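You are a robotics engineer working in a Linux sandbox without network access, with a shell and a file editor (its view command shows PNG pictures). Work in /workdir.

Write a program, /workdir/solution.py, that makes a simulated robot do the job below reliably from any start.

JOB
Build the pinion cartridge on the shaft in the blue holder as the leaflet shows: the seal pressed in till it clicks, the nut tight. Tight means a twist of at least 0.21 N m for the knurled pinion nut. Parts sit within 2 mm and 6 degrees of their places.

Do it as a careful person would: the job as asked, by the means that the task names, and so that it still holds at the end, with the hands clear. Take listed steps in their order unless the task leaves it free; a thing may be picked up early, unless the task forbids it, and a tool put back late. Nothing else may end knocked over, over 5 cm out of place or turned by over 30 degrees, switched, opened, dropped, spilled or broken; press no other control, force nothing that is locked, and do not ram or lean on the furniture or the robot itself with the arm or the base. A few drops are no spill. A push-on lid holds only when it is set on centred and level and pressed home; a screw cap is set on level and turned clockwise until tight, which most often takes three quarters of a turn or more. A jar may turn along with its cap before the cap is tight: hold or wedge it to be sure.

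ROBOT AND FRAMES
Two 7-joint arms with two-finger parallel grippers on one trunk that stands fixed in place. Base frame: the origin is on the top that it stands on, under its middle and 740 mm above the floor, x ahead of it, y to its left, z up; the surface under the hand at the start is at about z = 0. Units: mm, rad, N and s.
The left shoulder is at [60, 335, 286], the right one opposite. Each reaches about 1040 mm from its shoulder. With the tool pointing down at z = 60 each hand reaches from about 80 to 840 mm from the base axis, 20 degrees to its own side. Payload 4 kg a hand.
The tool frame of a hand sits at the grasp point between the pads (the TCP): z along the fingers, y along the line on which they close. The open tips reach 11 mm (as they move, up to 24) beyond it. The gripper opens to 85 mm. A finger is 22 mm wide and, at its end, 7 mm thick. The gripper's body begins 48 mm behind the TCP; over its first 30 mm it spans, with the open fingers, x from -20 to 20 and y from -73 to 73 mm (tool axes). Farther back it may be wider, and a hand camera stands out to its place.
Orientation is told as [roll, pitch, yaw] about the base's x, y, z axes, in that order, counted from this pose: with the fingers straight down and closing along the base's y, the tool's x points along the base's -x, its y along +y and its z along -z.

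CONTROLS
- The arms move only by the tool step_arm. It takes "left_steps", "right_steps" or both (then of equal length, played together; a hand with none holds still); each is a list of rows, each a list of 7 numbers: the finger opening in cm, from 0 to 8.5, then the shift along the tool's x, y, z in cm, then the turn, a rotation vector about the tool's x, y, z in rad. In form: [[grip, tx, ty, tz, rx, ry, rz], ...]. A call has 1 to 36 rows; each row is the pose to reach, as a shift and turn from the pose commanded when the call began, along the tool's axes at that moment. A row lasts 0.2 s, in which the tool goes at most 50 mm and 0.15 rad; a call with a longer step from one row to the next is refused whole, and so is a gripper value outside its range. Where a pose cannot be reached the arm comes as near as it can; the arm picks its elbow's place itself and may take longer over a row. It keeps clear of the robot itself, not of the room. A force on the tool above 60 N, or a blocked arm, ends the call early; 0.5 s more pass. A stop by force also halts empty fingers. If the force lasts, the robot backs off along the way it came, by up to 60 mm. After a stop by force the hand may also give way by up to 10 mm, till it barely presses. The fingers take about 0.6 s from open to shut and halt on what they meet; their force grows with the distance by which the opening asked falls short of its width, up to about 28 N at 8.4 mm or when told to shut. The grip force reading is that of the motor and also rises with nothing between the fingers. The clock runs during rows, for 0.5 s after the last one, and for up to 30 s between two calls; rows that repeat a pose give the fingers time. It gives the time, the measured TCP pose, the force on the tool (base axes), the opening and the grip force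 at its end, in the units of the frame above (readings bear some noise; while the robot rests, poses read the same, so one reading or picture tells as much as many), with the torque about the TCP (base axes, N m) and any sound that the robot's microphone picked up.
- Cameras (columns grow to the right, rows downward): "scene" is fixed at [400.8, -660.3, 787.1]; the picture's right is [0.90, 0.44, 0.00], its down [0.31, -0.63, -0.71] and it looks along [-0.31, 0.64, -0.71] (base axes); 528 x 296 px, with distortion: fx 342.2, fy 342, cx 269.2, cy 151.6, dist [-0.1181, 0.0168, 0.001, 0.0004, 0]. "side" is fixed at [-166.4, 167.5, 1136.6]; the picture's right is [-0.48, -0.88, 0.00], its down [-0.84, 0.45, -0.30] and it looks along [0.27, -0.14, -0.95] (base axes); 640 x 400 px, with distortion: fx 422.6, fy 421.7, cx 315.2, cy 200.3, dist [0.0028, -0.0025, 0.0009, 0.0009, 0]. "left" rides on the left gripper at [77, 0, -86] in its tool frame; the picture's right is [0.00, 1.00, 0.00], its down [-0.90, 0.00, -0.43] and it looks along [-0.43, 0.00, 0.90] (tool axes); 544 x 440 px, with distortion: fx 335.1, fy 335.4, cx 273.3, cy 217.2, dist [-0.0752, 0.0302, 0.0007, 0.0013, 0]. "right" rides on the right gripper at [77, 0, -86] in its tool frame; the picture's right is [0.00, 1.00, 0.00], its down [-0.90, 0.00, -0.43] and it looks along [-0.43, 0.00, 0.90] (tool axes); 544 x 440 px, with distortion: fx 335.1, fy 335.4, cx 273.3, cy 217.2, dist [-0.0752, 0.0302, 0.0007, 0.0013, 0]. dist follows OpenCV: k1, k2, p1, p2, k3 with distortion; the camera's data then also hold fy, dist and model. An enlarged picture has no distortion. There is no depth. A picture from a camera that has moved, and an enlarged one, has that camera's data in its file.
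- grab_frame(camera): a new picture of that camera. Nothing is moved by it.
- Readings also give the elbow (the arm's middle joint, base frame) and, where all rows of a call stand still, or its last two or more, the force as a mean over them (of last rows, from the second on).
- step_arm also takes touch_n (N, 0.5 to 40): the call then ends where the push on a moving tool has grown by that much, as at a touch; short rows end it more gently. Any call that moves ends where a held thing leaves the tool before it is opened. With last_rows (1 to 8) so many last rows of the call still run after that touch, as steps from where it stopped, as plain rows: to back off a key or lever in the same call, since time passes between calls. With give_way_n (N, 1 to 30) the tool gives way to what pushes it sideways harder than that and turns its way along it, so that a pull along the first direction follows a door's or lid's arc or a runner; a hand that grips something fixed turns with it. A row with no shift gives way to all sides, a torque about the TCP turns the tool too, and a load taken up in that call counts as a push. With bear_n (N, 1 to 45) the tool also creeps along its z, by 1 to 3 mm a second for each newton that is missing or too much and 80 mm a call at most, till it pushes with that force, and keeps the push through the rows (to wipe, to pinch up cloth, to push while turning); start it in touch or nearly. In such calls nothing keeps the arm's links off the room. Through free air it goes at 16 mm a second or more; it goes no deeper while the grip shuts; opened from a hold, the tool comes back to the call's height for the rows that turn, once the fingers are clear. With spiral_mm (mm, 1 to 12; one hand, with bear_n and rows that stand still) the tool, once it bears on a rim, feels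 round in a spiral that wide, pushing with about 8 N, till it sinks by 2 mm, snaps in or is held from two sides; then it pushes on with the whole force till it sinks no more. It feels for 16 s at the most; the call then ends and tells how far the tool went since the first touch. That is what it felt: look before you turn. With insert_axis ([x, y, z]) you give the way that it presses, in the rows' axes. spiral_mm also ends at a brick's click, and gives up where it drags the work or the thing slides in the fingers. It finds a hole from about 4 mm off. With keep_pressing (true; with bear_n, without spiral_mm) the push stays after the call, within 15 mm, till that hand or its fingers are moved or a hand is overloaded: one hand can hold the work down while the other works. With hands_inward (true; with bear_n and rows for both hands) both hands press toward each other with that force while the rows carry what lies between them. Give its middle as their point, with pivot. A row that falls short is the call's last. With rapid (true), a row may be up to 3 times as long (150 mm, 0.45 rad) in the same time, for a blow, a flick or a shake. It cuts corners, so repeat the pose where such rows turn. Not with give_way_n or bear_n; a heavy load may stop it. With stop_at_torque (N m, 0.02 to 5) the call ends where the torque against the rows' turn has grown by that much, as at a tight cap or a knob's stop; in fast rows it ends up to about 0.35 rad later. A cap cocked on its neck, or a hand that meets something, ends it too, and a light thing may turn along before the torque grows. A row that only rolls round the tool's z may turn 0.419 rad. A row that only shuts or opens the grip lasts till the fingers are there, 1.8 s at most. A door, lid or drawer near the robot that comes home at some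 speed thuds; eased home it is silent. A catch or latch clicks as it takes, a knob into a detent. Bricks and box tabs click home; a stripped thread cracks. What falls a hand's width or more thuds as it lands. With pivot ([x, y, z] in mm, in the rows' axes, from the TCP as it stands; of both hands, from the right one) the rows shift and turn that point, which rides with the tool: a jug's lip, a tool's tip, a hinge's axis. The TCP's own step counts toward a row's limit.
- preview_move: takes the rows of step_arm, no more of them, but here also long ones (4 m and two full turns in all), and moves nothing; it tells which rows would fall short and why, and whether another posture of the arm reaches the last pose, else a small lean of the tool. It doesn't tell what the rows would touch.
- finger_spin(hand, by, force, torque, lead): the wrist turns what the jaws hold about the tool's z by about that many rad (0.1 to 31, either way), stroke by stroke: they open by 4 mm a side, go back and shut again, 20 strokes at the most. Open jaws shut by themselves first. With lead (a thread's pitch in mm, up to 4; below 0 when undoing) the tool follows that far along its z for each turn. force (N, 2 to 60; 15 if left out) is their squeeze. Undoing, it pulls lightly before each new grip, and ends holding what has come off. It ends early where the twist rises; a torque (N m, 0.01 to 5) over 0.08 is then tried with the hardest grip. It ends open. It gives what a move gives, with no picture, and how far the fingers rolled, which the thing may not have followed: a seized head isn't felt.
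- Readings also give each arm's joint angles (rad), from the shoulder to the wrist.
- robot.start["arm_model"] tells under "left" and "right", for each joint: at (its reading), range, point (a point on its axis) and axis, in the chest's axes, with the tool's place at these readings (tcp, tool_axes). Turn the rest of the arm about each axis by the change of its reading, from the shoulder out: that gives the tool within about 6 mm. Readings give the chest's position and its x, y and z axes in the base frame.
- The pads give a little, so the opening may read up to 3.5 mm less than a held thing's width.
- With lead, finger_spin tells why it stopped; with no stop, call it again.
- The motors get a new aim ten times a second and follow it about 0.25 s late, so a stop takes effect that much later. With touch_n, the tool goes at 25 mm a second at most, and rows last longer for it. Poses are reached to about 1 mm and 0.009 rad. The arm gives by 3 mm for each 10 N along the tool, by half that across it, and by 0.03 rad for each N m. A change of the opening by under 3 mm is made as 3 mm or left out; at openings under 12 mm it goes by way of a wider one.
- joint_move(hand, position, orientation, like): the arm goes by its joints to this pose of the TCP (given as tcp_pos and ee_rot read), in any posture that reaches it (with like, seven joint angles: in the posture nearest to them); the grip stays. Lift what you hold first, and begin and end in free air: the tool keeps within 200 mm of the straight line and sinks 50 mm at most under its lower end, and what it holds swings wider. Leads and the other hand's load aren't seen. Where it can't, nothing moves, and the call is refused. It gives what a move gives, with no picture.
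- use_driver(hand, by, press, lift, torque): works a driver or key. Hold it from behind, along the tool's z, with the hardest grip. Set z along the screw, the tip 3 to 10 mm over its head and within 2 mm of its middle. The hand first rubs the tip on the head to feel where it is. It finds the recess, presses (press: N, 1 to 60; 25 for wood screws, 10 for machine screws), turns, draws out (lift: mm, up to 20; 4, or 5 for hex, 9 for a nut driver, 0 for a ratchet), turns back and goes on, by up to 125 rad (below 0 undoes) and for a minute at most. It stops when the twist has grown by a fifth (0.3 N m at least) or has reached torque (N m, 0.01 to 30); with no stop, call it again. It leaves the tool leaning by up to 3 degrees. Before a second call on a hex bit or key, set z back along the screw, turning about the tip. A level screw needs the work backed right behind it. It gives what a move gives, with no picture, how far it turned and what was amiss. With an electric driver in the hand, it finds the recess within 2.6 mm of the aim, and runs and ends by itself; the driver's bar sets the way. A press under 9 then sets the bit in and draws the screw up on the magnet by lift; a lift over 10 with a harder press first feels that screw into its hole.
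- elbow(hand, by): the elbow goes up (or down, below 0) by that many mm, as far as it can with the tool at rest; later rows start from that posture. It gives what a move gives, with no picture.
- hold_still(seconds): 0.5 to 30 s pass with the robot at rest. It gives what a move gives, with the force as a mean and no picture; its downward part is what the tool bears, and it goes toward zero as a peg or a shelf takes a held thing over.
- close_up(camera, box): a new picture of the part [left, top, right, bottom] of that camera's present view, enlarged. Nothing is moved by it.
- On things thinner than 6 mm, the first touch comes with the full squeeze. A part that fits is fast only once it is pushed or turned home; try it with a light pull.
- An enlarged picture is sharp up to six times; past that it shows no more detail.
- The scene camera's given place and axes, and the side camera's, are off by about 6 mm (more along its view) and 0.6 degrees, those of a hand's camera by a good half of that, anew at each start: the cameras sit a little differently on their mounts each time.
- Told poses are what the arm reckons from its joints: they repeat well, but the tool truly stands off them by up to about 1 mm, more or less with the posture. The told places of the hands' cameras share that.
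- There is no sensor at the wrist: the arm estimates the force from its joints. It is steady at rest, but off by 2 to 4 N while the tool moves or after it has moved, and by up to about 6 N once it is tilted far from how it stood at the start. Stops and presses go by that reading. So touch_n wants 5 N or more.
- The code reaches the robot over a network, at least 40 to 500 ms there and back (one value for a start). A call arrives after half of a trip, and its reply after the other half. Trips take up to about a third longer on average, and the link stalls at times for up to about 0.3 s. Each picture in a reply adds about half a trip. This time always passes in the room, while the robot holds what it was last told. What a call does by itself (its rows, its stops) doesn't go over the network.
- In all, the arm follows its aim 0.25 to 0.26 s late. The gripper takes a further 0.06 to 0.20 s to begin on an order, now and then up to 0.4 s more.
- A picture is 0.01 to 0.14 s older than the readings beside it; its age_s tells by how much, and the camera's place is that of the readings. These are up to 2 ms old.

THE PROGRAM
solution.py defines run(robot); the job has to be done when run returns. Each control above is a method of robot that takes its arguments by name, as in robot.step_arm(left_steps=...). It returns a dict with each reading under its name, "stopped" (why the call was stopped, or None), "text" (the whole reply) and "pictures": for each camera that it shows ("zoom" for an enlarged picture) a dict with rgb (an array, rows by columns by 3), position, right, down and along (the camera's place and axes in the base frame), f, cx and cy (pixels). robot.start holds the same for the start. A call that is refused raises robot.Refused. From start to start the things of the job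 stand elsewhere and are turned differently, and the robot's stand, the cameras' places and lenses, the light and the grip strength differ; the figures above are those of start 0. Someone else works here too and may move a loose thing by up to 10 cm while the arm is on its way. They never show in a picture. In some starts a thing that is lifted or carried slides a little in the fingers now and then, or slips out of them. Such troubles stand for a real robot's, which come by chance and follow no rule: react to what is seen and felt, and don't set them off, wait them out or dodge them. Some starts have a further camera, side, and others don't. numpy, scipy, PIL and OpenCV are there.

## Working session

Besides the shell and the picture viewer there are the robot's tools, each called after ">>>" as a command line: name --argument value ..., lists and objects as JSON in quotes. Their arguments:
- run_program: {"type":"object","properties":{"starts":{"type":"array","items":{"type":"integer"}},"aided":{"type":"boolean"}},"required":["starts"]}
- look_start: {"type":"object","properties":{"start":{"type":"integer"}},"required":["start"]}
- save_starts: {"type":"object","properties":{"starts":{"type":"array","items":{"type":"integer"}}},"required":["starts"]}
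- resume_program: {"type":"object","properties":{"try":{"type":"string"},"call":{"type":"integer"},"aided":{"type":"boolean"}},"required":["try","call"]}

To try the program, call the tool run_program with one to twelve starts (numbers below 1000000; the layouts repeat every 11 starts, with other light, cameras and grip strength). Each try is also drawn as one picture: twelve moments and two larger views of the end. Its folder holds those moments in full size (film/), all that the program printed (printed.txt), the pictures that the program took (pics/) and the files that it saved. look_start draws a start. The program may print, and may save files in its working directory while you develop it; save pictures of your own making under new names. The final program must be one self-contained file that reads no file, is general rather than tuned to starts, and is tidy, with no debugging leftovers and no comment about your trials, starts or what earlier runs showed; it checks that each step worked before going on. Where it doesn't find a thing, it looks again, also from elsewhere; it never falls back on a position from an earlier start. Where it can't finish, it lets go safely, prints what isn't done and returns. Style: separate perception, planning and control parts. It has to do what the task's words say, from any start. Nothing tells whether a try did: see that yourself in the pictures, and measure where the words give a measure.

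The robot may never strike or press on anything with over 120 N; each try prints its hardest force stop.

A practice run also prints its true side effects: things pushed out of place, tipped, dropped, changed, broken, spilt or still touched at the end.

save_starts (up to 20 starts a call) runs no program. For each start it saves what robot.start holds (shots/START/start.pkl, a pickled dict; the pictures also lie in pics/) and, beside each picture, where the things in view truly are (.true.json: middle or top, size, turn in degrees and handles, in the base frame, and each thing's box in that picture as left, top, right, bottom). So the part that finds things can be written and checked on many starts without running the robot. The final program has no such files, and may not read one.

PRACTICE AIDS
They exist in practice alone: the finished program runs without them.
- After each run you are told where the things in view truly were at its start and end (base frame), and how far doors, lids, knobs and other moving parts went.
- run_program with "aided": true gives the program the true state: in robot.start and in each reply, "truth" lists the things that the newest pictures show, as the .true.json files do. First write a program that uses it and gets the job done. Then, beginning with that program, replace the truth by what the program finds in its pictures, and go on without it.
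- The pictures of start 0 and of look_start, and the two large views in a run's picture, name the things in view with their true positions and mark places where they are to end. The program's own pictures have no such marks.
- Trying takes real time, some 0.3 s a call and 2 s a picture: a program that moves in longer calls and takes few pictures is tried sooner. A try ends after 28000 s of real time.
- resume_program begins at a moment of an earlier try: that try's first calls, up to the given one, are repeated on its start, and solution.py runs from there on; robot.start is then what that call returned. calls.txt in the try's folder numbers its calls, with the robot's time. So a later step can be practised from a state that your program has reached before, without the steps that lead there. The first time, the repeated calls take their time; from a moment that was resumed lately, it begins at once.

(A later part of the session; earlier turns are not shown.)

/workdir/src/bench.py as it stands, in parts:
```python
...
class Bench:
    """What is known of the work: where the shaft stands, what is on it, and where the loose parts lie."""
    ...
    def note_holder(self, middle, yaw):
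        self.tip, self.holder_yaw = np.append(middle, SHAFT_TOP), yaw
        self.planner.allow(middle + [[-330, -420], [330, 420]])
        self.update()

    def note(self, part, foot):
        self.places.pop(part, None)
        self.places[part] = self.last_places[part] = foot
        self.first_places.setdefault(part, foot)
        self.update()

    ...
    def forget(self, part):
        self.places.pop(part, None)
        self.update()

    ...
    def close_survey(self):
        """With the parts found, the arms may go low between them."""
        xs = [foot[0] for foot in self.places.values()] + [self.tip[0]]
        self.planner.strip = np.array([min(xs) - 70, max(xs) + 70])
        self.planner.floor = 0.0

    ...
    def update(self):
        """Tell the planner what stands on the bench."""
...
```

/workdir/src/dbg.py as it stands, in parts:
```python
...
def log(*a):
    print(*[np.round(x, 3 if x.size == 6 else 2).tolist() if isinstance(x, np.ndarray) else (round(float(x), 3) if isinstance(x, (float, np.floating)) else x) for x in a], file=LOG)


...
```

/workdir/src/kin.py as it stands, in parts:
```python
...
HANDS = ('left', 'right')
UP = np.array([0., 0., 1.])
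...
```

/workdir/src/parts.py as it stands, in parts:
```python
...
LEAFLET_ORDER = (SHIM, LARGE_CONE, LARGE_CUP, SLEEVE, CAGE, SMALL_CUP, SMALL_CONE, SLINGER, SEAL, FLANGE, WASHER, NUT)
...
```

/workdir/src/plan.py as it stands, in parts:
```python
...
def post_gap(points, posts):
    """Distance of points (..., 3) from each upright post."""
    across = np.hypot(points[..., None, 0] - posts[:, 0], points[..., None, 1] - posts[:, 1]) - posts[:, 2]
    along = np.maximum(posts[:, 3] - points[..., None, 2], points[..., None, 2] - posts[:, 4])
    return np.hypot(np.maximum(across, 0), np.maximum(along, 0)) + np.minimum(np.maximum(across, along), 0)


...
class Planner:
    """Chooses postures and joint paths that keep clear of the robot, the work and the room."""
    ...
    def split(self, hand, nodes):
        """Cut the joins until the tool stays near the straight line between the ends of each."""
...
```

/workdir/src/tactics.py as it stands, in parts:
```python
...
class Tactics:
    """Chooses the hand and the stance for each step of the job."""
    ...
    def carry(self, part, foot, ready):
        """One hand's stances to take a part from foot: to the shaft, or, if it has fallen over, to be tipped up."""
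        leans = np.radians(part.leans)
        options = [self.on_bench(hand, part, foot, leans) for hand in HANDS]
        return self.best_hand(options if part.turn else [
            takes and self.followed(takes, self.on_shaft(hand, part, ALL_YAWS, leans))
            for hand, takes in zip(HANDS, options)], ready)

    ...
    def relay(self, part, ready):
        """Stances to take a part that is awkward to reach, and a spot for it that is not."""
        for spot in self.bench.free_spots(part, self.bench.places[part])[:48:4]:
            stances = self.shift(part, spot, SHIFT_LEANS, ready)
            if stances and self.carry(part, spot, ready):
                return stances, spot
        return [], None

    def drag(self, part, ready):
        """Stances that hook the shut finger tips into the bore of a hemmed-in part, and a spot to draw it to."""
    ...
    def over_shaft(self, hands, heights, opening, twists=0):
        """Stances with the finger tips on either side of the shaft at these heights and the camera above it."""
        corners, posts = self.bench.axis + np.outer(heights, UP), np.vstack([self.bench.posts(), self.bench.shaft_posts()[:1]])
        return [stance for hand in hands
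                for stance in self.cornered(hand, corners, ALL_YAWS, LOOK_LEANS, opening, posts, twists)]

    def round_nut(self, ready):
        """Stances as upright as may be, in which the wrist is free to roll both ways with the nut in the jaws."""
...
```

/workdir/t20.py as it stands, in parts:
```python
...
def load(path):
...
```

```bash
cd /workdir && python3 - <<'E'
import glob,re,collections
import numpy as np
sc=collections.defaultdict(list); downs=collections.defaultdict(list)
for d in sorted(glob.glob('runs/046_start*')):
    L=open(d+'/log.txt').read().split('\n'); name=None; cur=[]
    for l in L:
        if l.startswith('inspect'): name=re.match(r'inspect (.*?) tip',l).group(1)
        if l.startswith('on shaft'): sc[name].append((float(l.split()[2]),eval(l[l.index('['):])))
        if l.startswith('down'): cur.append(float(l.split()[1]))
        if l.startswith('===== DONE fit'):
            downs[l.split('DONE fit the ')[1].split(' ck')[0]].append(cur); cur=[]
for n,v in sc.items():
    print(n, np.round(sorted(s for s,_ in v),2), 'z',np.round([min(o[2] for _,o in v),max(o[2] for _,o in v)],1), 'xy', np.round(max(np.hypot(*o[:2]) for _,o in v),1))
for n,v in downs.items(): print(n,[[round(x,1) for x in c] for c in v])
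E
```

```text
brass shim [0.44 0.46 0.47 0.47 0.48 0.48 0.48 0.48 0.5  0.51 0.51 0.51] z [-1.2  1.1] xy 0.6
large bearing cone [0.6  0.6  0.6  0.6  0.6  0.6  0.62 0.63 0.63 0.64 0.64 0.69] z [0.1 1.3] xy 0.6
large bearing cup [0.8  0.8  0.85 0.85 0.87 0.88 0.88 0.88 0.89 0.89 0.91 0.92] z [-0.4  1.2] xy 0.8
spacer sleeve [0.67 0.68 0.7  0.72 0.72 0.73 0.74 0.75 0.76 0.79 0.81 0.98] z [-0.9  1.6] xy 0.5
bearing cage [0.97 0.97 0.98 0.98 0.98 0.98 0.98 0.98 0.99 0.99 0.99 0.99] z [-0.5  1.1] xy 1.0
small bearing cup [0.96 0.96 0.97 0.97 0.97 0.98 0.98 1.   1.   1.   1.   1.  ] z [-0.9  0.8] xy 0.9
small bearing cone [0.64 0.66 0.68 0.68 0.69 0.69 0.72 0.73 0.75 0.75 0.77 0.78] z [-1.  1.] xy 0.3
oil slinger [0.57 0.6  0.63 0.64 0.65 0.65 0.65 0.68 0.69 0.71 0.71 0.71] z [-0.8  1.4] xy 0.6
oil seal [0.58 0.71 0.71 0.78 0.81 0.98 0.98 0.99 0.99 0.99 0.99 0.99] z [-2.3  1.9] xy 1.0
drive flange [0.64 0.66 0.67 0.68 0.69 0.69 0.69 0.7  0.72 0.72 0.73 0.74] z [-1.3  0.4] xy 0.4
washer [0.77 0.79 0.82 0.82 0.86 0.86 0.87 0.87 0.91 0.97 0.97 0.99] z [-1.1  1. ] xy 0.9
nut [0.79 0.81 0.82 0.83 0.87 0.87 0.88 0.89 0.9  0.91 0.91 0.91 0.91 0.92
 0.93 0.98 0.99 0.99 0.99 0.99 0.99 0.99 0.99 0.99] z [-1.2  0.5] xy 0.3
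brass shim [[46.4], [46.3], [46.4], [46.8], [46.4], [46.5], [46.6], [46.3], [46.6], [46.3], [46.1], [47.0]]
large bearing cone [[39.3], [39.2], [39.8], [39.9], [39.9], [39.5], [70.9], [39.7], [40.0], [39.4], [40.0], [39.9]]
large bearing cup [[42.4], [41.9], [43.0], [43.0], [43.1], [42.5], [42.9], [42.8], [43.0], [42.1], [43.1], [43.1]]
spacer sleeve [[55.4], [54.4], [55.0], [54.7], [54.8], [55.1], [55.8], [55.5], [55.9], [54.0], [56.2], [56.3]]
bearing cage [[44.2], [43.7], [44.8], [44.7], [45.2], [44.4], [44.7], [44.7], [44.9], [44.0], [45.3], [45.3]]
small bearing cup [[], [], [], [], [], [], [], [], [], [], [], []]
small bearing cone [[97.7], [97.2], [97.6], [97.7], [97.5], [98.0], [98.0], [97.8], [97.5], [97.7], [97.4], [98.5]]
oil slinger [[110.7], [111.2], [111.2], [110.6], [111.0], [111.3], [110.9], [111.4], [111.1], [111.2], [110.4], [111.2]]
oil seal [[102.8], [102.6], [102.3], [102.9], [102.7], [102.2], [], [102.6], [102.7], [102.2], [101.7], [102.7]]
drive flange [[93.7], [94.0], [94.1], [94.3], [94.4], [94.0], [94.3], [93.6], [93.7], [94.4], [93.8], [93.1]]
washer [[126.4], [126.2], [126.0], [126.2], [126.8], [126.6], [126.1], [126.2], [126.1], [126.4], [126.5], [126.1]]
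nut [[129.2], [128.7], [129.5], [128.7], [130.1], [129.3], [130.0], [129.1], [129.4], [130.6], [128.9], [129.0]]
```

```bash
cd /workdir && nproc && cat t22.py && ls shots | head -30 && cat fake3.py | head -120
```

```text
2
import sys,pickle,time,json,glob; sys.path.insert(0,'src')
from tactics import *
NAMES = dict(zip(LEAFLET_ORDER, ['brass depth shim', 'large bearing cone', 'large bearing cup', 'black spacer sleeve', 'red bearing cage', 'small bearing cup', 'small bearing cone', 'black oil slinger', 'green oil seal', 'splined drive flange', 'pinion washer', 'knurled pinion nut']))
SH={9:(170,30),0:(180,-30),1:(180,-430),2:(120,-20),3:(170,30),4:(180,-330),5:(120,30),6:(120,30),8:(120,30),7:(170,-20),10:(170,-20)}
def setup(L):
    T={}
    for s in (L,L+11,L+22):
        for f in glob.glob(f'shots/{s}/pics/*.true.json'):
            for t in json.load(open(f))['things']: T.setdefault(t['name'],t)
    pl=Planner(pickle.load(open(f'shots/{L}/start.pkl','rb'))); b=Bench(pl); t=Tactics(pl,b)
    b.note_holder(np.array(T['pinion shaft']['centre'][:2] if 'pinion shaft' in T else SH[L],float),0.)
    for p,n in NAMES.items():
        if n in T: b.note(p,np.append(T[n]['centre'][:2],p.shelf))
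    b.close_survey()
    return pl,b,t
if __name__=='__main__':
  for L in range(11):
    pl,b,t=setup(L); out=[]; t0=time.time()
    for p in LEAFLET_ORDER:
        if p not in b.places: out.append('?'); continue
        st=t.carry(p,b.places[p],{'left'}); tag=''
        if not st:
            st,spot=t.relay(p,{'left'}); tag='R' if st else 'NONE'
            if st:
                s=min(t.carry(p,spot,{'left'}),key=pl.effort); tag+='(%s%d)'%(s.hand[0],round(np.degrees(s.lean)))
        if st:
            s=min(st,key=pl.effort); tag+='%s%d:%.1f'%(s.hand[0],round(np.degrees(s.lean)),s.cost)
        out.append(tag); b.forget(p); b.fitted.append(p); b.update()
    print(L,b.tip[:2],*out,'%.0fs'%(time.time()-t0))
0
1
10
11
12
13
14
15
16
17
18
19
2
20
21
3
4
5
6
7
8
9
"""Kinematic dry run of a layout with perception patched out; dumps the planner where no route is found."""
import sys, os, types, numpy as np, time, pickle, json, glob
from fake import *
L=int(sys.argv[1]); seed=int(sys.argv[2]) if len(sys.argv)>2 else 0
r=Fake(L); T={t['name']:t for t in r.start['truth']}
for s in (L,L+11,L+22):
    for f in glob.glob(f'shots/{s}/pics/*.true.json'):
        for t in json.load(open(f))['things']: T.setdefault(t['name'],t)
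for f in glob.glob('runs/*/ck_1.pk'):
    if int(f.split('start')[1].split('/')[0])%11==L:
        ck=pickle.load(open(f,'rb')); T.setdefault('pinion shaft',dict(centre=list(ck['tip']))); CK=ck['first']; break
else: CK={}
d=f'/tmp/fake{L}_{seed}'; os.makedirs(d,exist_ok=True); os.chdir(d); os.system('rm -f *.pkl *.pk log.txt')
m=types.ModuleType('solution'); sys.modules['solution']=m; exec(compile(open('/workdir/solution.py').read(),'solution.py','exec'),m.__dict__)
m.locate=lambda view,rings,near,*a,**k: m.Sighting(np.array(near,float),np.zeros(2),1.0,np.ones(len(rings)))
m.has_tints=lambda *a: True
m.Arm.holds=lambda *a: True
def grasp(s,p,l): s.grip(p.gripped); s.part,s.lean=p,l
m.Arm.grasp=grasp
m.nut_truth=lambda *a: ''
rs=np.random.default_rng(seed)
m.hole_phase=lambda *a:(0.0,1)
m.spline_phase=lambda *a:(0.0,1)
def search(self,parts,views=0):
    b=self.bench
    if b.tip is None:
        self.planner.random=np.random.default_rng(seed)
        b.note_holder(np.array(T['pinion shaft']['centre'][:2] if 'pinion shaft' in T else (170.,30.)),0.)
    for p in parts:
        if p not in b.places: b.note(p,np.array(T[m.NAMES[p]]['centre'][:2]+[p.shelf],float) if m.NAMES[p] in T else CK[p.name])
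m.Scout.search=search
route=m.Planner.route; cnt=[0,0,0.]
def spied(self,hand,goal,shape,posts):
    t=time.time(); legs=route(self,hand,goal,shape,posts); cnt[0]+=1; cnt[2]+=time.time()-t
    if legs is None:
        cnt[1]+=1; pickle.dump((self.posture,self.room,self.strip,self.floor,hand,goal,shape,posts),open(f'fail{cnt[1]}.pk','wb'))
    return legs
m.Planner.route=spied
Fake.finger_spin=lambda s,**k: dict(s.r,stopped='twist',**{'fingers rolled':0.1})
old=Fake.step_arm
Fake.step_arm=lambda s,**k: dict(old(s,**k),heard='snap')
jm=Fake.joint_move; trav=[0,0.,0.]
def joint_move(s,hand,position,orientation,like):
    trav[0]+=1; trav[1]+=np.abs(np.array(like)-s.r[hand+'_joint angles']).max(); trav[2]=max(trav[2],position[2]); return jm(s,hand,position,orientation,like)
Fake.joint_move=joint_move
m.run(r); print('L',L,'routes',cnt[0],'failed',cnt[1],'cpu',round(cnt[2]),'joint moves',trav[0],'rad',round(trav[1]),'top',round(trav[2]))
```

```bash
cd /workdir && cat > t47.py <<'E'
"""Planning on mixed layouts: parts of one layout about the shaft of another."""
import sys,pickle,time,json,glob
sys.path.insert(0,sys.argv[1] if len(sys.argv)>1 else 'src')
from tactics import *
SH={9:(170,30),0:(180,-30),1:(180,-430),2:(120,-20),3:(170,30),4:(180,-330),5:(120,30),6:(120,30),8:(120,30),7:(170,-20),10:(170,-20)}
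def offsets(L):
    for f in glob.glob('runs/*/ck_1.pk'):
        if int(f.split('start')[1].split('/')[0])%11==L:
            ck=pickle.load(open(f,'rb'))
            if len(ck['first'])==12:
                s=-1 if L in (0,1,4) else 1
                return {p:s*(ck['first'][p.name][:2]-ck['tip'][:2]) for p in LEAFLET_ORDER}
STANDS=[(2,(120,-20),1),(3,(170,30),1),(5,(120,30),1),(7,(170,-20),1),(0,(180,-30),-1),(4,(180,-330),-1),(1,(180,-430),-1),(0,(180,370),-1),(0,(230,20),-1)]
if __name__=='__main__':
  for S,xy,sign in STANDS:
    for L in range(11):
        if SH[L]==xy: continue
        pl=Planner(pickle.load(open(f'shots/{S}/start.pkl','rb'))); b=Bench(pl); t=Tactics(pl,b)
        b.note_holder(np.array(xy,float),0.)
        for p,o in offsets(L).items(): b.note(p,np.append(xy+sign*o,p.shelf))
        gaps={p:post_gap(f+UP,pl.fixed_posts).min()-p.radius for p,f in b.places.items()}
        if min(gaps.values())<18: print(xy,L,'skip %.0f'%min(gaps.values()),flush=True); continue
        b.close_survey(); out=[]
        for p in LEAFLET_ORDER:
            st=t.carry(p,b.places[p],{'left','right'}); tag=''
            if not st:
                st,spot=t.relay(p,{'left','right'}); tag='R'
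                if not st:
                    st,spot=t.drag(p,{'left','right'}); tag='D' if st else 'NONE[%s %s g%.0f]'%(p.name,b.places[p][:2].round(),gaps[p])
            if st:
                s=min(st,key=pl.effort); tag+='%s%.0f'%(s.hand[0],s.cost)
            out.append(tag); b.forget(p); b.fitted.append(p); b.update()
        print(xy,L,'g%.0f'%min(gaps.values()),*out,'press',len(t.over_shaft(HANDS,(170,115,102),42)),'nut',len(t.round_nut(HANDS)),flush=True)
E
rm -rf /tmp/src47; cp -r src /tmp/src47; OMP_NUM_THREADS=1 nohup python3 t47.py /tmp/src47 > t47.out 2>&1 &
sleep 45; cat t47.out; python3 - <<'E'
import sys; sys.argv=['x']
from t47 import *
for L in range(11):
    o=offsets(L); s=-1 if L in (0,1,4) else 1
    pl=Planner(pickle.load(open(f'shots/{L}/start.pkl','rb')))
    print(L,[ (p.name.split()[-1],int(post_gap(np.append(SH[L]+s*v,1),pl.fixed_posts).min()-p.radius)) for p,v in o.items() if post_gap(np.append(SH[L]+s*v,1),pl.fixed_posts).min()-p.radius<45])
E
```

```text
(120, -20) 0 skip 11
(120, -20) 1 skip -18
(120, -20) 3 skip -18
(120, -20) 4 skip -18
(120, -20) 5 skip -3
(120, -20) 6 skip -15
(120, -20) 7 skip 15
(120, -20) 8 skip -28
(120, -20) 9 g18 l4 l1 l2 l1 l0 l0 r0 l2 r0 r0 r1 l1 press 940 nut 1803
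(120, -20) 10 g40 l3 l1 l1 l1 l0 r0 r1 l2 r0 r0 l1 l1 press 940 nut 1803
(170, 30) 0 skip 5
(170, 30) 1 skip -13
(170, 30) 2 skip 0
(170, 30) 4 skip -18
(170, 30) 5 g23 l2 l1 l2 l1 l0 r0 r0 l2 l0 r0 l1 r0 press 1137 nut 1762
(170, 30) 6 skip 3
(170, 30) 7 skip -21
0 [('shim', 21), ('cone', 33), ('seal', 40), ('nut', 22)]
1 [('shim', 41), ('cone', 2), ('washer', 40)]
2 [('sleeve', 43), ('cage', 38)]
3 [('cup', 37), ('sleeve', 19)]
4 [('cone', 44), ('seal', 21), ('washer', 40)]
5 [('cup', 41), ('cage', 14), ('cone', 40)]
6 [('sleeve', 19), ('cone', 40), ('nut', 18)]
7 [('cone', 28)]
8 [('flange', 20)]
9 [('cup', 23), ('cone', 17)]
10 [('cone', 38), ('flange', 42)]
```

```bash
cd /workdir && pkill -f t47.py; python3 - <<'E'
import sys; sys.argv=['x']
from t47 import *
O=[offsets(L) for L in range(11)]
for p in LEAFLET_ORDER: print('%-20s'%p.name,*['(%4d,%4d)'%tuple(o[p]) for o in O])
for o in O:
    P=[p for p in LEAFLET_ORDER]
    g=sorted((np.linalg.norm(o[a]-o[b])-(45 if a.shelf else a.radius)-(45 if b.shelf else b.radius),a.name,b.name) for i,a in enumerate(P) for b in P[:i] if not(a.shelf and b.shelf))
    print([(int(x),a,b) for x,a,b in g[:2]], int(min(np.abs(o[p]).max()-50-p.radius for p in P)))
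E
```

```text
brass shim           ( 123,-269) ( 148,-321) ( 102,-272) ( 146,-221) ( 121,-224) ( 126,-195) ( 157,-288) ( 170,-301) ( 176,-235) ( 146,-207) ( 144,-253)
large bearing cone   ( -23, -84) (  34, -83) ( 128,  -4) ( 154, -24) (  38, -95) ( 140,   8) (  57,-113) (  99, -52) ( 166, -16) (  49,-129) (  19,-152)
large bearing cup    (  37,-176) ( -50,-246) (  17,-124) ( -81,-103) ( -68,-229) ( -98,-250) (  76,-211) (   0,-167) (  65,-167) ( -89, -92) (  54,-236)
spacer sleeve        (  16,-272) ( -50,-341) ( -67,-200) ( -22,-323) ( -93,-342) (  64,-262) (-105,-289) (  28,-328) ( 159,-296) (  51,-210) ( 142,-330)
bearing cage         (-139,-123) ( -69,-148) (-124,-111) ( -69,-216) ( -63,-115) (-124,-137) ( -60,-183) (-113,-169) ( -99,-177) ( -93,-208) (-125,-112)
small bearing cup    (  15,  90) ( -32,  91) (  -6,  92) (  32,  81) ( -63,  90) (  43, 122) ( 118,   3) ( -16,  87) (  -5, 130) ( 113,  20) (   0, 156)
small bearing cone   (  29, 231) (  54, 240) (  44, 250) ( -46, 165) (  42, 211) (  49, 247) (  46, 242) ( -95, 247) (  64, 256) ( -64, 217) ( -84, 238)
oil slinger          ( 135,-207) ( 131,-262) ( 111,-210) ( 153,-158) ( 119,-162) ( 114,-134) ( 166,-226) ( 173,-239) ( 181,-172) ( 157,-151) ( 161,-195)
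oil seal             (  90,  50) ( 121,  89) ( 102, 159) ( 116, 179) ( 120,  99) ( 148, 107) (  69, 165) ( 102, 123) ( 112,  58) ( 130, 185) ( 167,  91)
drive flange         ( -75, 198) ( -87, 177) (-135, 147) (-161, 163) ( -49, 196) ( -74, 176) ( -44, 156) (-130, 149) (-105,  69) (-109, 133) (-147, 140)
washer               ( 147,-150) ( 116,-206) ( 121,-155) ( 161,-104) ( 120,-105) ( 103, -77) ( 173,-169) ( 177,-181) ( 183,-116) ( 170, -95) ( 177,-140)
nut                  (  22, 299) ( 174, 222) ( 194, 137) ( 113, 245) ( 171, 261) ( 141, 287) (  33, 305) (  27, 310) ( 198, 175) (  53, 179) (  98, 249)
[(29, 'nut', 'small bearing cone'), (31, 'oil slinger', 'large bearing cup')] 9
[(33, 'bearing cage', 'large bearing cup'), (50, 'drive flange', 'small bearing cup')] 8
[(36, 'washer', 'large bearing cup'), (48, 'bearing cage', 'spacer sleeve')] 18
[(9, 'washer', 'large bearing cone'), (22, 'nut', 'oil seal')] 7
[(12, 'washer', 'large bearing cone'), (35, 'oil slinger', 'large bearing cone')] 16
[(23, 'washer', 'large bearing cone'), (29, 'spacer sleeve', 'brass shim')] 38
[(19, 'oil slinger', 'large bearing cup'), (26, 'nut', 'small bearing cone')] 38
[(45, 'bearing cage', 'large bearing cup'), (54, 'drive flange', 'small bearing cone')] 13
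[(2, 'spacer sleeve', 'brass shim'), (31, 'washer', 'large bearing cone')] 27
[(33, 'spacer sleeve', 'brass shim'), (33, 'nut', 'oil seal')] 16
[(15, 'spacer sleeve', 'brass shim'), (21, 'large bearing cup', 'brass shim')] 34
```

```bash
cd /workdir && cat > t48.py <<'E'
"""Planning on random layouts drawn like the known ones."""
from t47 import *
O=[offsets(L) for L in range(11)]
def draw(seed):
    rs=np.random.default_rng(seed)
    S,xy,sign=STANDS[rs.choice(9,p=np.array([2,2,2,2,1.5,1,1,.7,.5])/12.7)]
    pl=Planner(pickle.load(open(f'shots/{S}/start.pkl','rb')))
    while True:
        put={}; o=O[rs.integers(11)]; sh=rs.normal(0,15,2)
        for p in LEAFLET_ORDER:
            if p.shelf: put[p]=o[p]+sh
        ok=all(post_gap(np.append(xy+sign*v,1),pl.fixed_posts).min()>40 for v in put.values())
        for p in LEAFLET_ORDER:
            if p.shelf or not ok: continue
            for _ in range(200):
                v=O[rs.integers(11)][p]+rs.normal(0,25,2)
                if (all(np.linalg.norm(v-w)-p.radius-q.radius>(30 if q.shelf else 28) for q,w in put.items()) and np.abs(v).max()-50-p.radius>6 and abs(v[0])<200
                    and post_gap(np.append(xy+sign*v,1),pl.fixed_posts).min()-p.radius>rs.uniform(2,20)): put[p]=v; break
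            else: ok=False
        if ok: break
    b=Bench(pl); t=Tactics(pl,b); b.note_holder(np.array(xy,float),0.)
    for p in LEAFLET_ORDER: b.note(p,np.append(xy+sign*put[p],p.shelf))
    b.close_survey()
    return pl,b,t
if __name__=='__main__':
    for seed in range(int(sys.argv[2]),int(sys.argv[3])):
        pl,b,t=draw(seed); out=[]
        for p in LEAFLET_ORDER:
            gap=post_gap(b.places[p]+UP,pl.fixed_posts).min()-p.radius
            st=t.carry(p,b.places[p],{'left','right'}); tag=''
            if not st:
                st,spot=t.relay(p,{'left','right'}); tag='R'
                if not st:
                    st,spot=t.drag(p,{'left','right'}); tag='D' if st else 'NONE[%s %s g%.0f]'%(p.name,b.places[p][:2].round(),gap)
            if st:
                s=min(st,key=pl.effort); tag+='%s%.0f'%(s.hand[0],s.cost)
            out.append(tag); b.forget(p); b.fitted.append(p); b.update()
        print(seed,b.tip[:2],*out,flush=True)
E
OMP_NUM_THREADS=1 nohup python3 t48.py /tmp/src47 0 100 > t48.out 2>&1 &
sleep 60; cat t48.out
```

```text
0 [180. -30.] r2 r1 r1 r1 r0 l0 l3 r2 l0 r0 r1 l0
1 [170. -20.] l2 l1 l2 l1 l0 r2 r0 l2 r0 r0 l1 l0
2 [170.  30.] l3 l1 l1 l1 l1 r0 r0 l2 l0 r1 l1 r0
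3 [120. -20.] l3 l1 l1 l1 l0 r0 r0 l2 r0 r0 l1 l0
4 [180. 370.] l6 l3 l3 l5 l2 r0 r0 l7 r0 r0 NONE[washer [-16. 456.] g84] l5
```

```bash
cd /workdir && grep -l "lying_flat\|SHIM\|SLINGER" src/exp*.py; for i in 9 10 11 12 13 14; do echo "--- exp$i"; cat src/exp$i.py | head -60; done
```

```text
src/exp12.py
src/exp13.py
src/exp14.py
src/exp4.py
--- exp9
def run(robot):
    robot = spy(robot)
    job = Job(robot)
    bench, part, T = job.bench, LARGE_CONE, robot.truth
    hold = T.get('pinion shaft', dict(centre=(120, -20) if T[NAMES[part]]['centre'][0] > 200 else (120, 30)))
    bench.note_holder(np.array(hold['centre'][:2]), 0.0)
    for p, n in NAMES.items():
        if n in T:
            bench.note(p, np.append(T[n]['centre'][:2], p.shelf))
    bench.close_survey()
    configs = [(12, 43.3, 4.5, 1.5), (20, 43, 5.5, 2.5), (-20, 43, 5, 1.5), (28, 43, 6, 2.5), (8, 43.3, 4, 1), (20, 42, 7, 4)]
    arm = None
    for k in range(30):
        lean, width, hold, bite = configs[k % len(configs)]
        gap = 12
        for key, v in dict(width=width, hold=hold, bite=bite).items():
            object.__setattr__(part, key, v)
        out = []
        try:
            if arm:
                robot.grab_frame(camera=arm.hand)
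            foot = np.append(T[NAMES[part]]['centre'][:2], 0)
            if T[NAMES[part]]['tilt'] > 5 or T[NAMES[part]]['foot_top_z'][0] < -3:
                break
            bench.note(part, foot)
            job.planner.whim = 0.5
            sts = [s for h in ([arm.hand] if arm else HANDS) for s in job.tactics.on_bench(h, part, foot, [np.radians(lean)])]
            arm, st = job.scout.take(sts, width + gap)
            arm.move(st.points[1] + 6 * UP)
            robot.grab_frame(camera=arm.hand)
            f0 = arm.force[2]
            arm.move(st.points[2], speed=30)
            out += ['dz', arm.tcp[2] - st.points[2][2]]
            arm.grip(width - 18)
            out += ['w', arm.width, 'dz', arm.tcp[2] - st.points[2][2], 'F', arm.force[2] - f0, 'gf', arm.reading[arm.hand + '_grip_force']]
            arm.part = part
            arm.move(st.points[2] + 10 * UP, speed=60)
            out += ['lift', arm.width]
            a = arm.aim.copy()
            arm.follow([(a + d * UP, arm.aim_axes) for d in (25, 0, 25, 0, 0)])
            out += ['shake', arm.width]
            robot.grab_frame(camera=arm.hand)
            out += ['z', T[NAMES[part]]['foot_top_z'], 'OK']
            arm.move(st.points[2] + 1 * UP, speed=30)
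        except Trouble as e:
            out += ['FAILED', str(e)[-30:]]
        log('TRY', lean, width, hold, ':', *[o for o in out if o not in ('dz','gf')])
        if arm:
            arm.part = None
            arm.grip(width + 14)
            arm.rise(80)
--- exp10
def run(robot):
    robot = spy(robot)
    job = Job(robot)
    resume(job, robot, list(job.steps()))
    bench, part, pl = job.bench, LARGE_CONE, job.planner
    arm = job.arms['left']
    for key, v in dict(width=43, hold=4.5, bite=1.5).items():
        object.__setattr__(part, key, v)
    arm.grip(57)
    foot = bench.places[part]
    log('right', pl.posture['right'])
    arm.move(np.array([260., -380, 230]))
    col = pl.fixed_posts[-1:]
    for lean in (-30, -20, -12, 0, 12, 20, 30):
        for yaw in range(-180, 180, 30):
            axes = tool_axes(np.radians(yaw), np.radians(lean))
            tcp = foot + hold_offset(axes, np.radians(lean), part)
            kin = pl.arms['left']
            q = kin.seeds(np.array([tcp] * 2), np.array([axes] * 2), np.zeros(2), np.zeros(2), np.array([0, 1]))
            q, miss = kin.solve(q, tcp, axes, 8)
            ok = (miss < 0.5) & (kin.slack(q) > 0.02)
            if not ok.any():
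                continue
            q = q[ok][:1]
            c, r = pl.balls('left', q, hand_balls(57))
            g1 = post_gap(c[0], col)[:, 0] - r
            g2 = ball_gap(c[0], np.array([(*pl.arms['right'].shoulder, 58)]))[:, 0] - r
            if min(g1.min(), g2.min()) < -25:
                continue
            r = robot.r.preview_move(left_steps=arm.rows([(tcp + 200 * UP, axes), (tcp + 55 * UP, axes), (tcp, axes)]))
            log('P', lean, yaw, 'col', round(g1.min()), g1.argmin(), 'sh', round(g2.min()), g2.argmin(), r['text'][:330].replace('\n', ' '))
--- exp11
def truth_of(job, part):
    r = job.scout.robot
    r.grab_frame(camera=min(job.arms.values(), key=lambda a: np.linalg.norm(a.tcp - job.bench.tip)).hand)
    return [r.truth[NAMES[part]][k] for k in ('centre', 'tilt', 'foot_top_z')]


def run(robot):
    robot = spy(robot)
    job = Job(robot)
    resume(job, robot, list(job.steps()))
    b = job.bench
    b.forget(SMALL_CUP)
    b.last_places[SMALL_CUP] = b.axis
    for whim in (0, 1.5, 3, 4.5):
        job.planner.whim = whim
        try:
            job.nudge(SMALL_CUP)
            log('OK')
            break
        except Trouble as t:
            log('TROUBLE', t)
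        log('TRUTH', truth_of(job, SMALL_CUP), truth_of(job, CAGE))
--- exp12
def truth_of(job, part):
    r = job.scout.robot
    r.grab_frame(camera=min(job.arms.values(), key=lambda a: np.linalg.norm(a.tcp - job.bench.first_places[part])).hand)
    return [r.truth[NAMES[part]][k] for k in ('centre', 'tilt', 'foot_top_z')]


def run(robot):
    robot = spy(robot)
    job = Job(robot)
    resume(job, robot, list(job.steps()))
    b = job.bench
    for part in (SLINGER, WASHER):
        arm, _ = job.fetch(part)
        for spot in b.free_spots(part, b.first_places[part] * [1, 1, 0]):
            st = job.tactics.on_bench(arm.hand, part, spot + 8 * UP, [arm.lean])
            if st and job.tactics.on_bench(arm.hand, part.lying_flat(), spot, [0]):
                break
        log('spot', spot)
        job.set_down(arm, spot + 8 * UP)
        b.forget(part)
        arm.rise(CLEAR_HEIGHT)
        log('TRUTH', truth_of(job, part))
        for attempt in range(3):
            job.planner.whim = 0.6 * attempt
            try:
                arm, _ = job.fetch(part)
                log('OK', truth_of(job, part))
                job.empty_hands()
                break
            except Trouble as t:
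                log('TROUBLE', t)
                job.empty_hands()
        log('TRUTH', truth_of(job, part))
--- exp13
def truth_of(job, part):
    r = job.scout.robot
    r.grab_frame(camera=min(job.arms.values(), key=lambda a: np.linalg.norm(a.tcp - job.bench.first_places[part])).hand)
    return [r.truth[NAMES[part]][k] for k in ('centre', 'tilt', 'foot_top_z')]


def run(robot):
    robot = spy(robot)
    job = Job(robot)
    resume(job, robot, list(job.steps()))
    b = job.bench
    b.note(SLINGER, np.array([145.4, -219.1, 0]))
    b.note(WASHER, np.array([195.5, -119.6, 0]))
    for part in (WASHER, SLINGER):
        for attempt in range(2):
            job.planner.whim = 0.6 * attempt
            try:
                arm, _ = job.fetch(part)
                log('OK', truth_of(job, part))
                job.empty_hands()
                break
            except Trouble as t:
                log('TROUBLE', t)
                job.empty_hands()
        log('TRUTH', truth_of(job, part))
--- exp14
CONFIGS = [  # lean, width, hold, bite, squeeze, play
    (30, 50, -1.5, .6, 18, 8), (30, 50, -1.5, .6, 4, 8), (30, 50, -1, 1.2, 18, 8), (30, 50, -1, 1.2, 4, 8), (30, 50, -2, 0, 18, 8),
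    (30, 50, -.5, 1.8, 18, 8), (30, 50, -.5, 1.8, 4, 8), (20, 50, -1.5, .6, 18, 8), (20, 50, -1, 1.2, 18, 8), (38, 50, -1.5, .8, 18, 8), (38, 50, -1.5, .8, 4, 8),
    (10, 50, -1.5, .6, 18, 8), (-15, 50, -1.5, .6, 18, 8), (2, 50, -1.5, .6, 18, 8)]
FLAT = [(0, 42, -1.5, .5, 3, 8), (0, 42, -4, .5, 3, 8), (0, 42, -7, .5, 3, 8), (0, 42, -4, .5, 1.5, 8), (0, 42, -7, .5, 18, 8), (0, 42, 0, .5, 2, 8),
        (10, 42, -3, .2, 3, 8), (20, 42, -3, .2, 3, 8), (5, 42, -3, .2, 3, 8)]


def trials(job, robot, base, configs):
    bench, T = job.bench, robot.truth
    arm = job.arms['left']
    for lean, width, hold, bite, squeeze, play in configs:
        part = replace(base, width=width, hold=hold, bite=bite, squeeze=squeeze, play=play)
        out = []
        try:
            job.planner.whim = 0.3
            arm, st = job.scout.take(job.tactics.on_bench(arm.hand, part, bench.places[part], [np.radians(lean)]), part.opening)
            job.sight_loose(arm, part, 14)
            t = T[NAMES[part]]
            if t['tilt'] > 5:
                break
            aim = bench.places[part] + hold_offset(st.turns[0], st.lean, part)
            arm.move(aim + 8 * UP)
            f0 = arm.force[2]
            arm.follow(arm.line(aim, speed=15))
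            out += ['dz', arm.tcp[2] - aim[2], 'F', arm.force[2] - f0]
            arm.aim = aim
            arm.opening = width - squeeze
            arm.call('step_arm', **{arm.hand + '_steps': [[arm.opening / 10, 0, 0, 0, 0, 0, 0]] * 2})
            out += ['w', arm.width, 'dz', arm.tcp[2] - aim[2], 'F', arm.force[2] - f0, 'gf', arm.reading[arm.hand + '_grip_force']]
            arm.follow(arm.line(aim + 14 * UP, speed=30))
            out += ['lift', arm.width]
            a = arm.aim.copy()
            arm.follow([(a + d * UP, arm.aim_axes) for d in (20, 0, 20, 0, 0)])
            arm.call('hold_still', seconds=4)
            robot.grab_frame(camera=arm.hand)
            out += ['shaken', arm.width, T[NAMES[part]]['foot_top_z'], T[NAMES[part]]['tilt']]
            arm.feel(aim + 0.5 * UP)
            arm.grip(part.opening)
            arm.rise(aim[2] + 40)
        except Trouble as e:
            out += [str(e)]
        log('TRIAL', (lean, width, hold, squeeze), *out)


def run(robot):
    robot = spy(robot)
    job = Job(robot)
    resume(job, robot, list(job.steps()))
    trials(job, robot, LARGE_CONE, CONFIGS)
    b, part = job.bench, SLINGER
    arm, _ = job.fetch(part)
    for spot in b.free_spots(part, b.first_places[part] * [1, 1, 0]):
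        if job.tactics.on_bench(arm.hand, part, spot + 8 * UP, [arm.lean]) and job.tactics.on_bench('left', part.lying_flat(), spot, [0]):
            break
    job.set_down(arm, spot + 8 * UP)
    b.note(part, spot)
    trials(job, robot, SLINGER, FLAT)
```

```bash
cd /workdir && grep -h "^TRIAL" runs/*/log.txt | cut -c1-200; cat t48.out; grep -h "slipped out" runs/*/printed.txt | sed -E 's/.*: the (.*) slipped.*/\1/' | sort | uniq -c; for d in runs/0{35,39,46}_*; do echo $d $(grep -h "slipped out" $d/printed.txt | sed -E 's/.*: the (.*) slipped.*/\1,/'); done
```

```text
TRIAL (2, 43.3, 4.2, 2.5) dz -0.092 F 0.2 w 43.2 dz 0.108 F -0.2 gf 18.9 lift 50.4 shaken 40.4 [0.0, 16.0] 0
TRIAL (2, 43.3, 4.2, 5) dz 0.208 F 2.0 w 43.2 dz 0.408 F 1.8 gf 17.3 lift 38.0 shaken 38.4 [0.0, 16.0] 0
TRIAL (0, 50, -1.5, 3) dz 0.1 F 1.8 w 49.6 dz 1.5 F 2.9 gf 17.1 lift 49.6 shaken 49.6 [12.0, 29.0] 0
TRIAL (0, 50, -4, 3) dz 2.6 F 4.9 w 49.6 dz 4.1 F 7.0 gf 17.8 lift 49.6 shaken 49.6 [10.0, 26.0] 0
TRIAL (0, 50, -4, 18) dz 2.6 F 3.1 w 49.6 dz 4.3 F 5.8 gf 33.9 lift 49.6 shaken 49.6 [10.0, 26.0] 0
TRIAL (0, 50, -6, 3) dz 4.6 F 7.0 w 49.6 dz 6.2 F 8.8 gf 17.9 lift 49.6 shaken 49.6 [8.0, 24.0] 0
TRIAL (0, 50, 0, 2) dz 0.1 F -1.0 w 49.2 dz 0.1 F -0.8 gf 17.3 lift 49.2 shaken 49.2 [14.0, 30.0] 0
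TRIAL (10, 43.3, 4.2, 18) dz -0.281 F -1.1 w 42.8 dz 0.619 F 0.8 gf 36.0 lift 25.2 shaken 24.8 [0.0, 16.0] 0
TRIAL (10, 43.3, 4.2, 3) dz 0.319 F -0.2 w 42.4 dz 1.119 F 1.9 gf 17.3 lift 40.8 shaken 40.8 [0.0, 16.0] 0
TRIAL (0, 43.3, 1.5, 3) dz -0.205 F 1.7 w 43.2 dz 2.595 F 5.2 gf 17.4 lift 39.6 shaken 40.8 [0.0, 16.0] 0
TRIAL (0, 43.3, 1.5, 18) dz 0.095 F 0.2 w 42.8 dz 2.595 F 1.8 gf 35.5 lift 25.6 shaken 25.6 [0.0, 16.0] 0
TRIAL (0, 40, 11, 3) dz -0.2 F -0.5 w 39.6 dz 0.0 F -0.7 gf 17.7 lift 37.2 shaken 37.2 [0.0, 16.0] 0
TRIAL (0, 40, 11, 18) dz -0.4 F 1.1 w 39.6 dz -0.2 F 1.7 gf 35.5 lift 22.4 shaken 22.4 [0.0, 16.0] 0
TRIAL (0, 33.2, 13, 3) dz -0.248 F 0.5 w 30.4 dz 3.052 F 4.4 gf 0.6 lift 30.4 shaken 30.4 [0.0, 16.0] 0
TRIAL (0, 33.2, 12, 18) dz 0.152 F 0.3 w 15.2 dz 4.952 F 5.6 gf 0.1 lift 15.2 shaken 15.2 [0.0, 16.0] 0
TRIAL (20, 50, -2, 3) dz 0.604 F 3.5 w 49.2 dz 2.704 F 4.4 gf 21.0 lift 49.2 shaken 49.2 [11.0, 27.0] 0
TRIAL (30, 50, -1.5, 18) dz 0.913 F 2.1 w 49.2 dz 2.513 F 6.4 gf 35.5 lift 49.2 shaken 49.2 [12.0, 28.0] 0
TRIAL (30, 50, -1.5, 4) dz 0.813 F 2.0 w 49.2 dz 2.413 F 6.4 gf 17.3 lift 49.2 shaken 49.2 [12.0, 28.0] 0
TRIAL (30, 50, -1, 18) dz 0.813 F 2.0 w 49.2 dz 2.413 F 6.4 gf 36.1 lift 49.2 shaken 49.2 [12.0, 28.0] 0
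TRIAL (30, 50, -1, 4) dz 0.713 F 2.4 w 49.2 dz 2.513 F 5.3 gf 17.6 lift 49.2 shaken 49.2 [12.0, 28.0] 0
TRIAL (30, 50, -2, 18) dz 0.313 F 2.2 w 49.2 dz 2.313 F 4.4 gf 35.8 lift 49.2 shaken 49.2 [12.0, 28.0] 0
TRIAL (30, 50, -0.5, 18) dz 1.013 F 3.1 w 49.2 dz 2.513 F 7.1 gf 35.7 lift 49.2 shaken 49.2 [12.0, 28.0] 0
TRIAL (30, 50, -0.5, 4) dz 0.713 F 3.3 w 49.2 dz 2.713 F 4.5 gf 20.6 lift 49.2 shaken 49.2 [11.0, 27.0] 0
TRIAL (20, 50, -1.5, 18) dz 0.404 F 2.8 w 49.2 dz 2.404 F 4.6 gf 36.1 lift 49.2 shaken 49.2 [12.0, 28.0] 0
TRIAL (20, 50, -1, 18) dz 0.504 F 1.8 w 49.2 dz 2.404 F 4.0 gf 35.7 lift 49.2 shaken 49.2 [12.0, 28.0] 0
TRIAL (38, 50, -1.5, 18) dz 0.979 F 2.3 w 49.2 dz 2.679 F 4.0 gf 34.1 lift 49.2 shaken 49.2 [11.0, 27.0] 0
TRIAL (38, 50, -1.5, 4) dz 0.979 F 3.5 w 49.2 dz 2.479 F 6.3 gf 17.3 lift 49.2 shaken 49.2 [11.0, 28.0] 0
TRIAL (10, 50, -1.5, 18) dz 0.309 F 1.3 w 49.2 dz 2.809 F 2.8 gf 35.5 lift 49.2 shaken 49.2 [11.0, 28.0] 1
TRIAL (-15, 50, -1.5, 18) the left hand did not get to its aim: None
TRIAL (2, 50, -1.5, 18) it is no longer where it was
TRIAL (0, 42, -1.5, 3) dz 0.3 F 1.8 w 39.6 dz 3.1 F 5.6 gf 1.3 lift 39.2 shaken 39.2 [0.0, 2.0] 0
TRIAL (0, 42, -4, 3) dz 2.5 F 3.0 w 39.6 dz 5.6 F 0.3 gf 0.1 lift 39.2 shaken 39.2 [0.0, 2.0] 0
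TRIAL (0, 42, -7, 3) dz 6.0 F 11.5 w 40.8 dz 7.2 F 12.1 gf 17.2 lift 38.8 shaken 38.8 [0.0, 2.0] 0
TRIAL (0, 42, -4, 1.5) dz 2.5 F 5.8 w 41.2 dz 4.3 F 7.6 gf 1.5 lift 40.8 shaken 40.8 [0.0, 2.0] 0
TRIAL (0, 42, -7, 18) dz 5.7 F 11.4 w 24.0 dz 10.0 F 17.9 gf 1.7 lift 23.6 shaken 23.6 [0.0, 2.0] 0
TRIAL (0, 42, 0, 2) dz 0.2 F -0.2 w 40.8 dz 0.4 F 1.7 gf 0.6 lift 40.4 shaken 40.4 [0.0, 2.0] 0
TRIAL (10, 42, -3, 3) dz 1.827 F 4.7 w 37.2 dz 4.627 F 8.9 gf 3.5 lift 39.2 shaken 39.2 [0.0, 2.0] 0
TRIAL (20, 42, -3, 3) dz 1.877 F 5.0 w 36.9 dz 4.677 F 8.4 gf 4.1 lift 38.8 shaken 38.8 [0.0, 2.0] 0
TRIAL (5, 42, -3, 3) dz 2.326 F 4.0 w 36.0 dz 5.126 F 6.3 gf 0.8 lift 39.6 shaken 39.6 [0.0, 2.0] 0
0 [180. -30.] r2 r1 r1 r1 r0 l0 l3 r2 l0 r0 r1 l0
1 [170. -20.] l2 l1 l2 l1 l0 r2 r0 l2 r0 r0 l1 l0
2 [170.  30.] l3 l1 l1 l1 l1 r0 r0 l2 l0 r1 l1 r0
3 [120. -20.] l3 l1 l1 l1 l0 r0 r0 l2 r0 r0 l1 l0
4 [180. 370.] l6 l3 l3 l5 l2 r0 r0 l7 r0 r0 NONE[washer [-16. 456.] g84] l5
5 [ 180. -330.] l5 l2 l1 l1 l0 l1 l2 l2 r3 r2 l1 r2
6 [170. -20.] l2 l1 l1 l3 l0 r0 r0 l2 l0 r0 l1 r0
7 [170. -20.] r3 l1 l1 l1 l0 l0 r0 l2 l0 r0 l1 r0
      7 bearing cage
      1 brass shim
      2 drive flange
     30 large bearing cone
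      1 large bearing cup
      3 nut
      1 oil seal
runs/035_start121
runs/035_start122 brass shim,
runs/035_start123
runs/035_start124
runs/035_start125 large bearing cone, drive flange,
runs/035_start126
runs/035_start127
runs/035_start128
runs/035_start129
runs/035_start130
runs/035_start131
runs/039_start132 large bearing cone,
runs/039_start133
runs/039_start134
runs/039_start135
runs/039_start136 large bearing cone, large bearing cone, large bearing cone, large bearing cone, large bearing cone, large bearing cone, large bearing cone,
runs/039_start137 large bearing cone, large bearing cone, large bearing cone, large bearing cone, large bearing cone, large bearing cone, large bearing cone,
runs/039_start138
runs/039_start139 nut,
runs/039_start140 nut,
runs/039_start141 drive flange,
runs/039_start142 large bearing cup,
runs/039_start143
runs/046_start144
runs/046_start145
runs/046_start146
runs/046_start147
runs/046_start148
runs/046_start149
runs/046_start150 large bearing cone, large bearing cone, oil seal,
runs/046_start151
runs/046_start152 bearing cage, bearing cage, bearing cage, bearing cage,
runs/046_start153 large bearing cone,
runs/046_start154
runs/046_start155 nut,
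```

```bash
cd /workdir && cat ed.py && awk 'length>120 && !/# dbg$/ {print FILENAME":"FNR": "length}' src/{kin,parts,plan,bench,tactics,control,vision,scout,job}.py; cat t48.out | grep -c . ; grep -E "NONE|R|D" t48.out; grep -A25 "TROUBLE fit the brass shim" runs/035_start122/log.txt | head -5 | cut -c1-250; grep -B3 "TROUBLE fit the brass shim the brass" runs/035_start122/log.txt | cut -c1-250
```

```text
def sub(f,pairs):
    t=open('/workdir/src/%s.py'%f).read()
    for a,b in pairs:
        if isinstance(a,tuple):
            i=t.index(a[0]); j=t.index(a[1],i) if a[1] else len(t)
            t=t[:i]+b+t[j:]
        else:
            assert t.count(a)==1,(f,a,t.count(a))
            t=t.replace(a,b)
    open('/workdir/src/%s.py'%f,'w').write(t)
src/parts.py:82: 121
src/tactics.py:52: 127
src/tactics.py:57: 125
src/tactics.py:74: 124
src/tactics.py:113: 124
src/tactics.py:136: 127
src/control.py:116: 130
src/vision.py:154: 122
src/vision.py:186: 121
src/vision.py:218: 121
src/job.py:212: 121
16
4 [180. 370.] l6 l3 l3 l5 l2 r0 r0 l7 r0 r0 NONE[washer [-16. 456.] g84] l5
9 [ 180. -430.] l3 r4 l3 l1 l0 r1 r1 l5 r2 r1 NONE[washer [ -19. -282.] g29] r1
13 [ 180. -430.] l3 l2 l1 l1 l0 r3 r1 l2 r1 r1 Rl12 r1
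TROUBLE fit the brass shim the fingers closed to 20 mm, which is not its width
   59 step_arm left  t 79.1 [43.2, -107.1, 195.5] [-0.003, 0.524, 0.253] F [-0.7, 0.0, -1.0] w 20.3 0.2 
   60 step_arm left  t 81.1 [42.9, -107.0, 194.8] [0.0, 0.526, 0.253] F [-1.2, -0.1, -0.8] w 85.1 0.1 
   61 joint_move left  t 82.9 [139.4, -91.5, 275.8] [-0.005, 0.368, 0.099] F [-1.2, 1.2, 0.2] w 85.1 0.1 
   62 hold_still right {'seconds': 0.5} t 84.0 [193.7, -559.1, 464.1] [0.0, -0.002, -0.506] F [0.4, 0.2, -3.2] w 85.1 0.0 
   73 step_arm left  t 96.3 [39.6, -116.2, 35.4] [0.002, 0.524, -0.092] F [-2.4, 1.2, 4.6] w 36.4 31.1 
   74 step_arm left  t 98.3 [39.1, -116.5, 48.9] [0.002, 0.524, -0.092] F [-1.0, 0.9, 1.3] w 36.0 30.7 
   75 step_arm left  t 100.2 [39.0, -115.6, 82.0] [0.002, 0.522, -0.092] F [-1.4, 0.5, -1.2] w 20.3 0.0 stopped in row 7 (left hand): the held thing left the tool; the commanded pose is now the measured one
TROUBLE fit the brass shim the brass shim slipped out of the fingers
```

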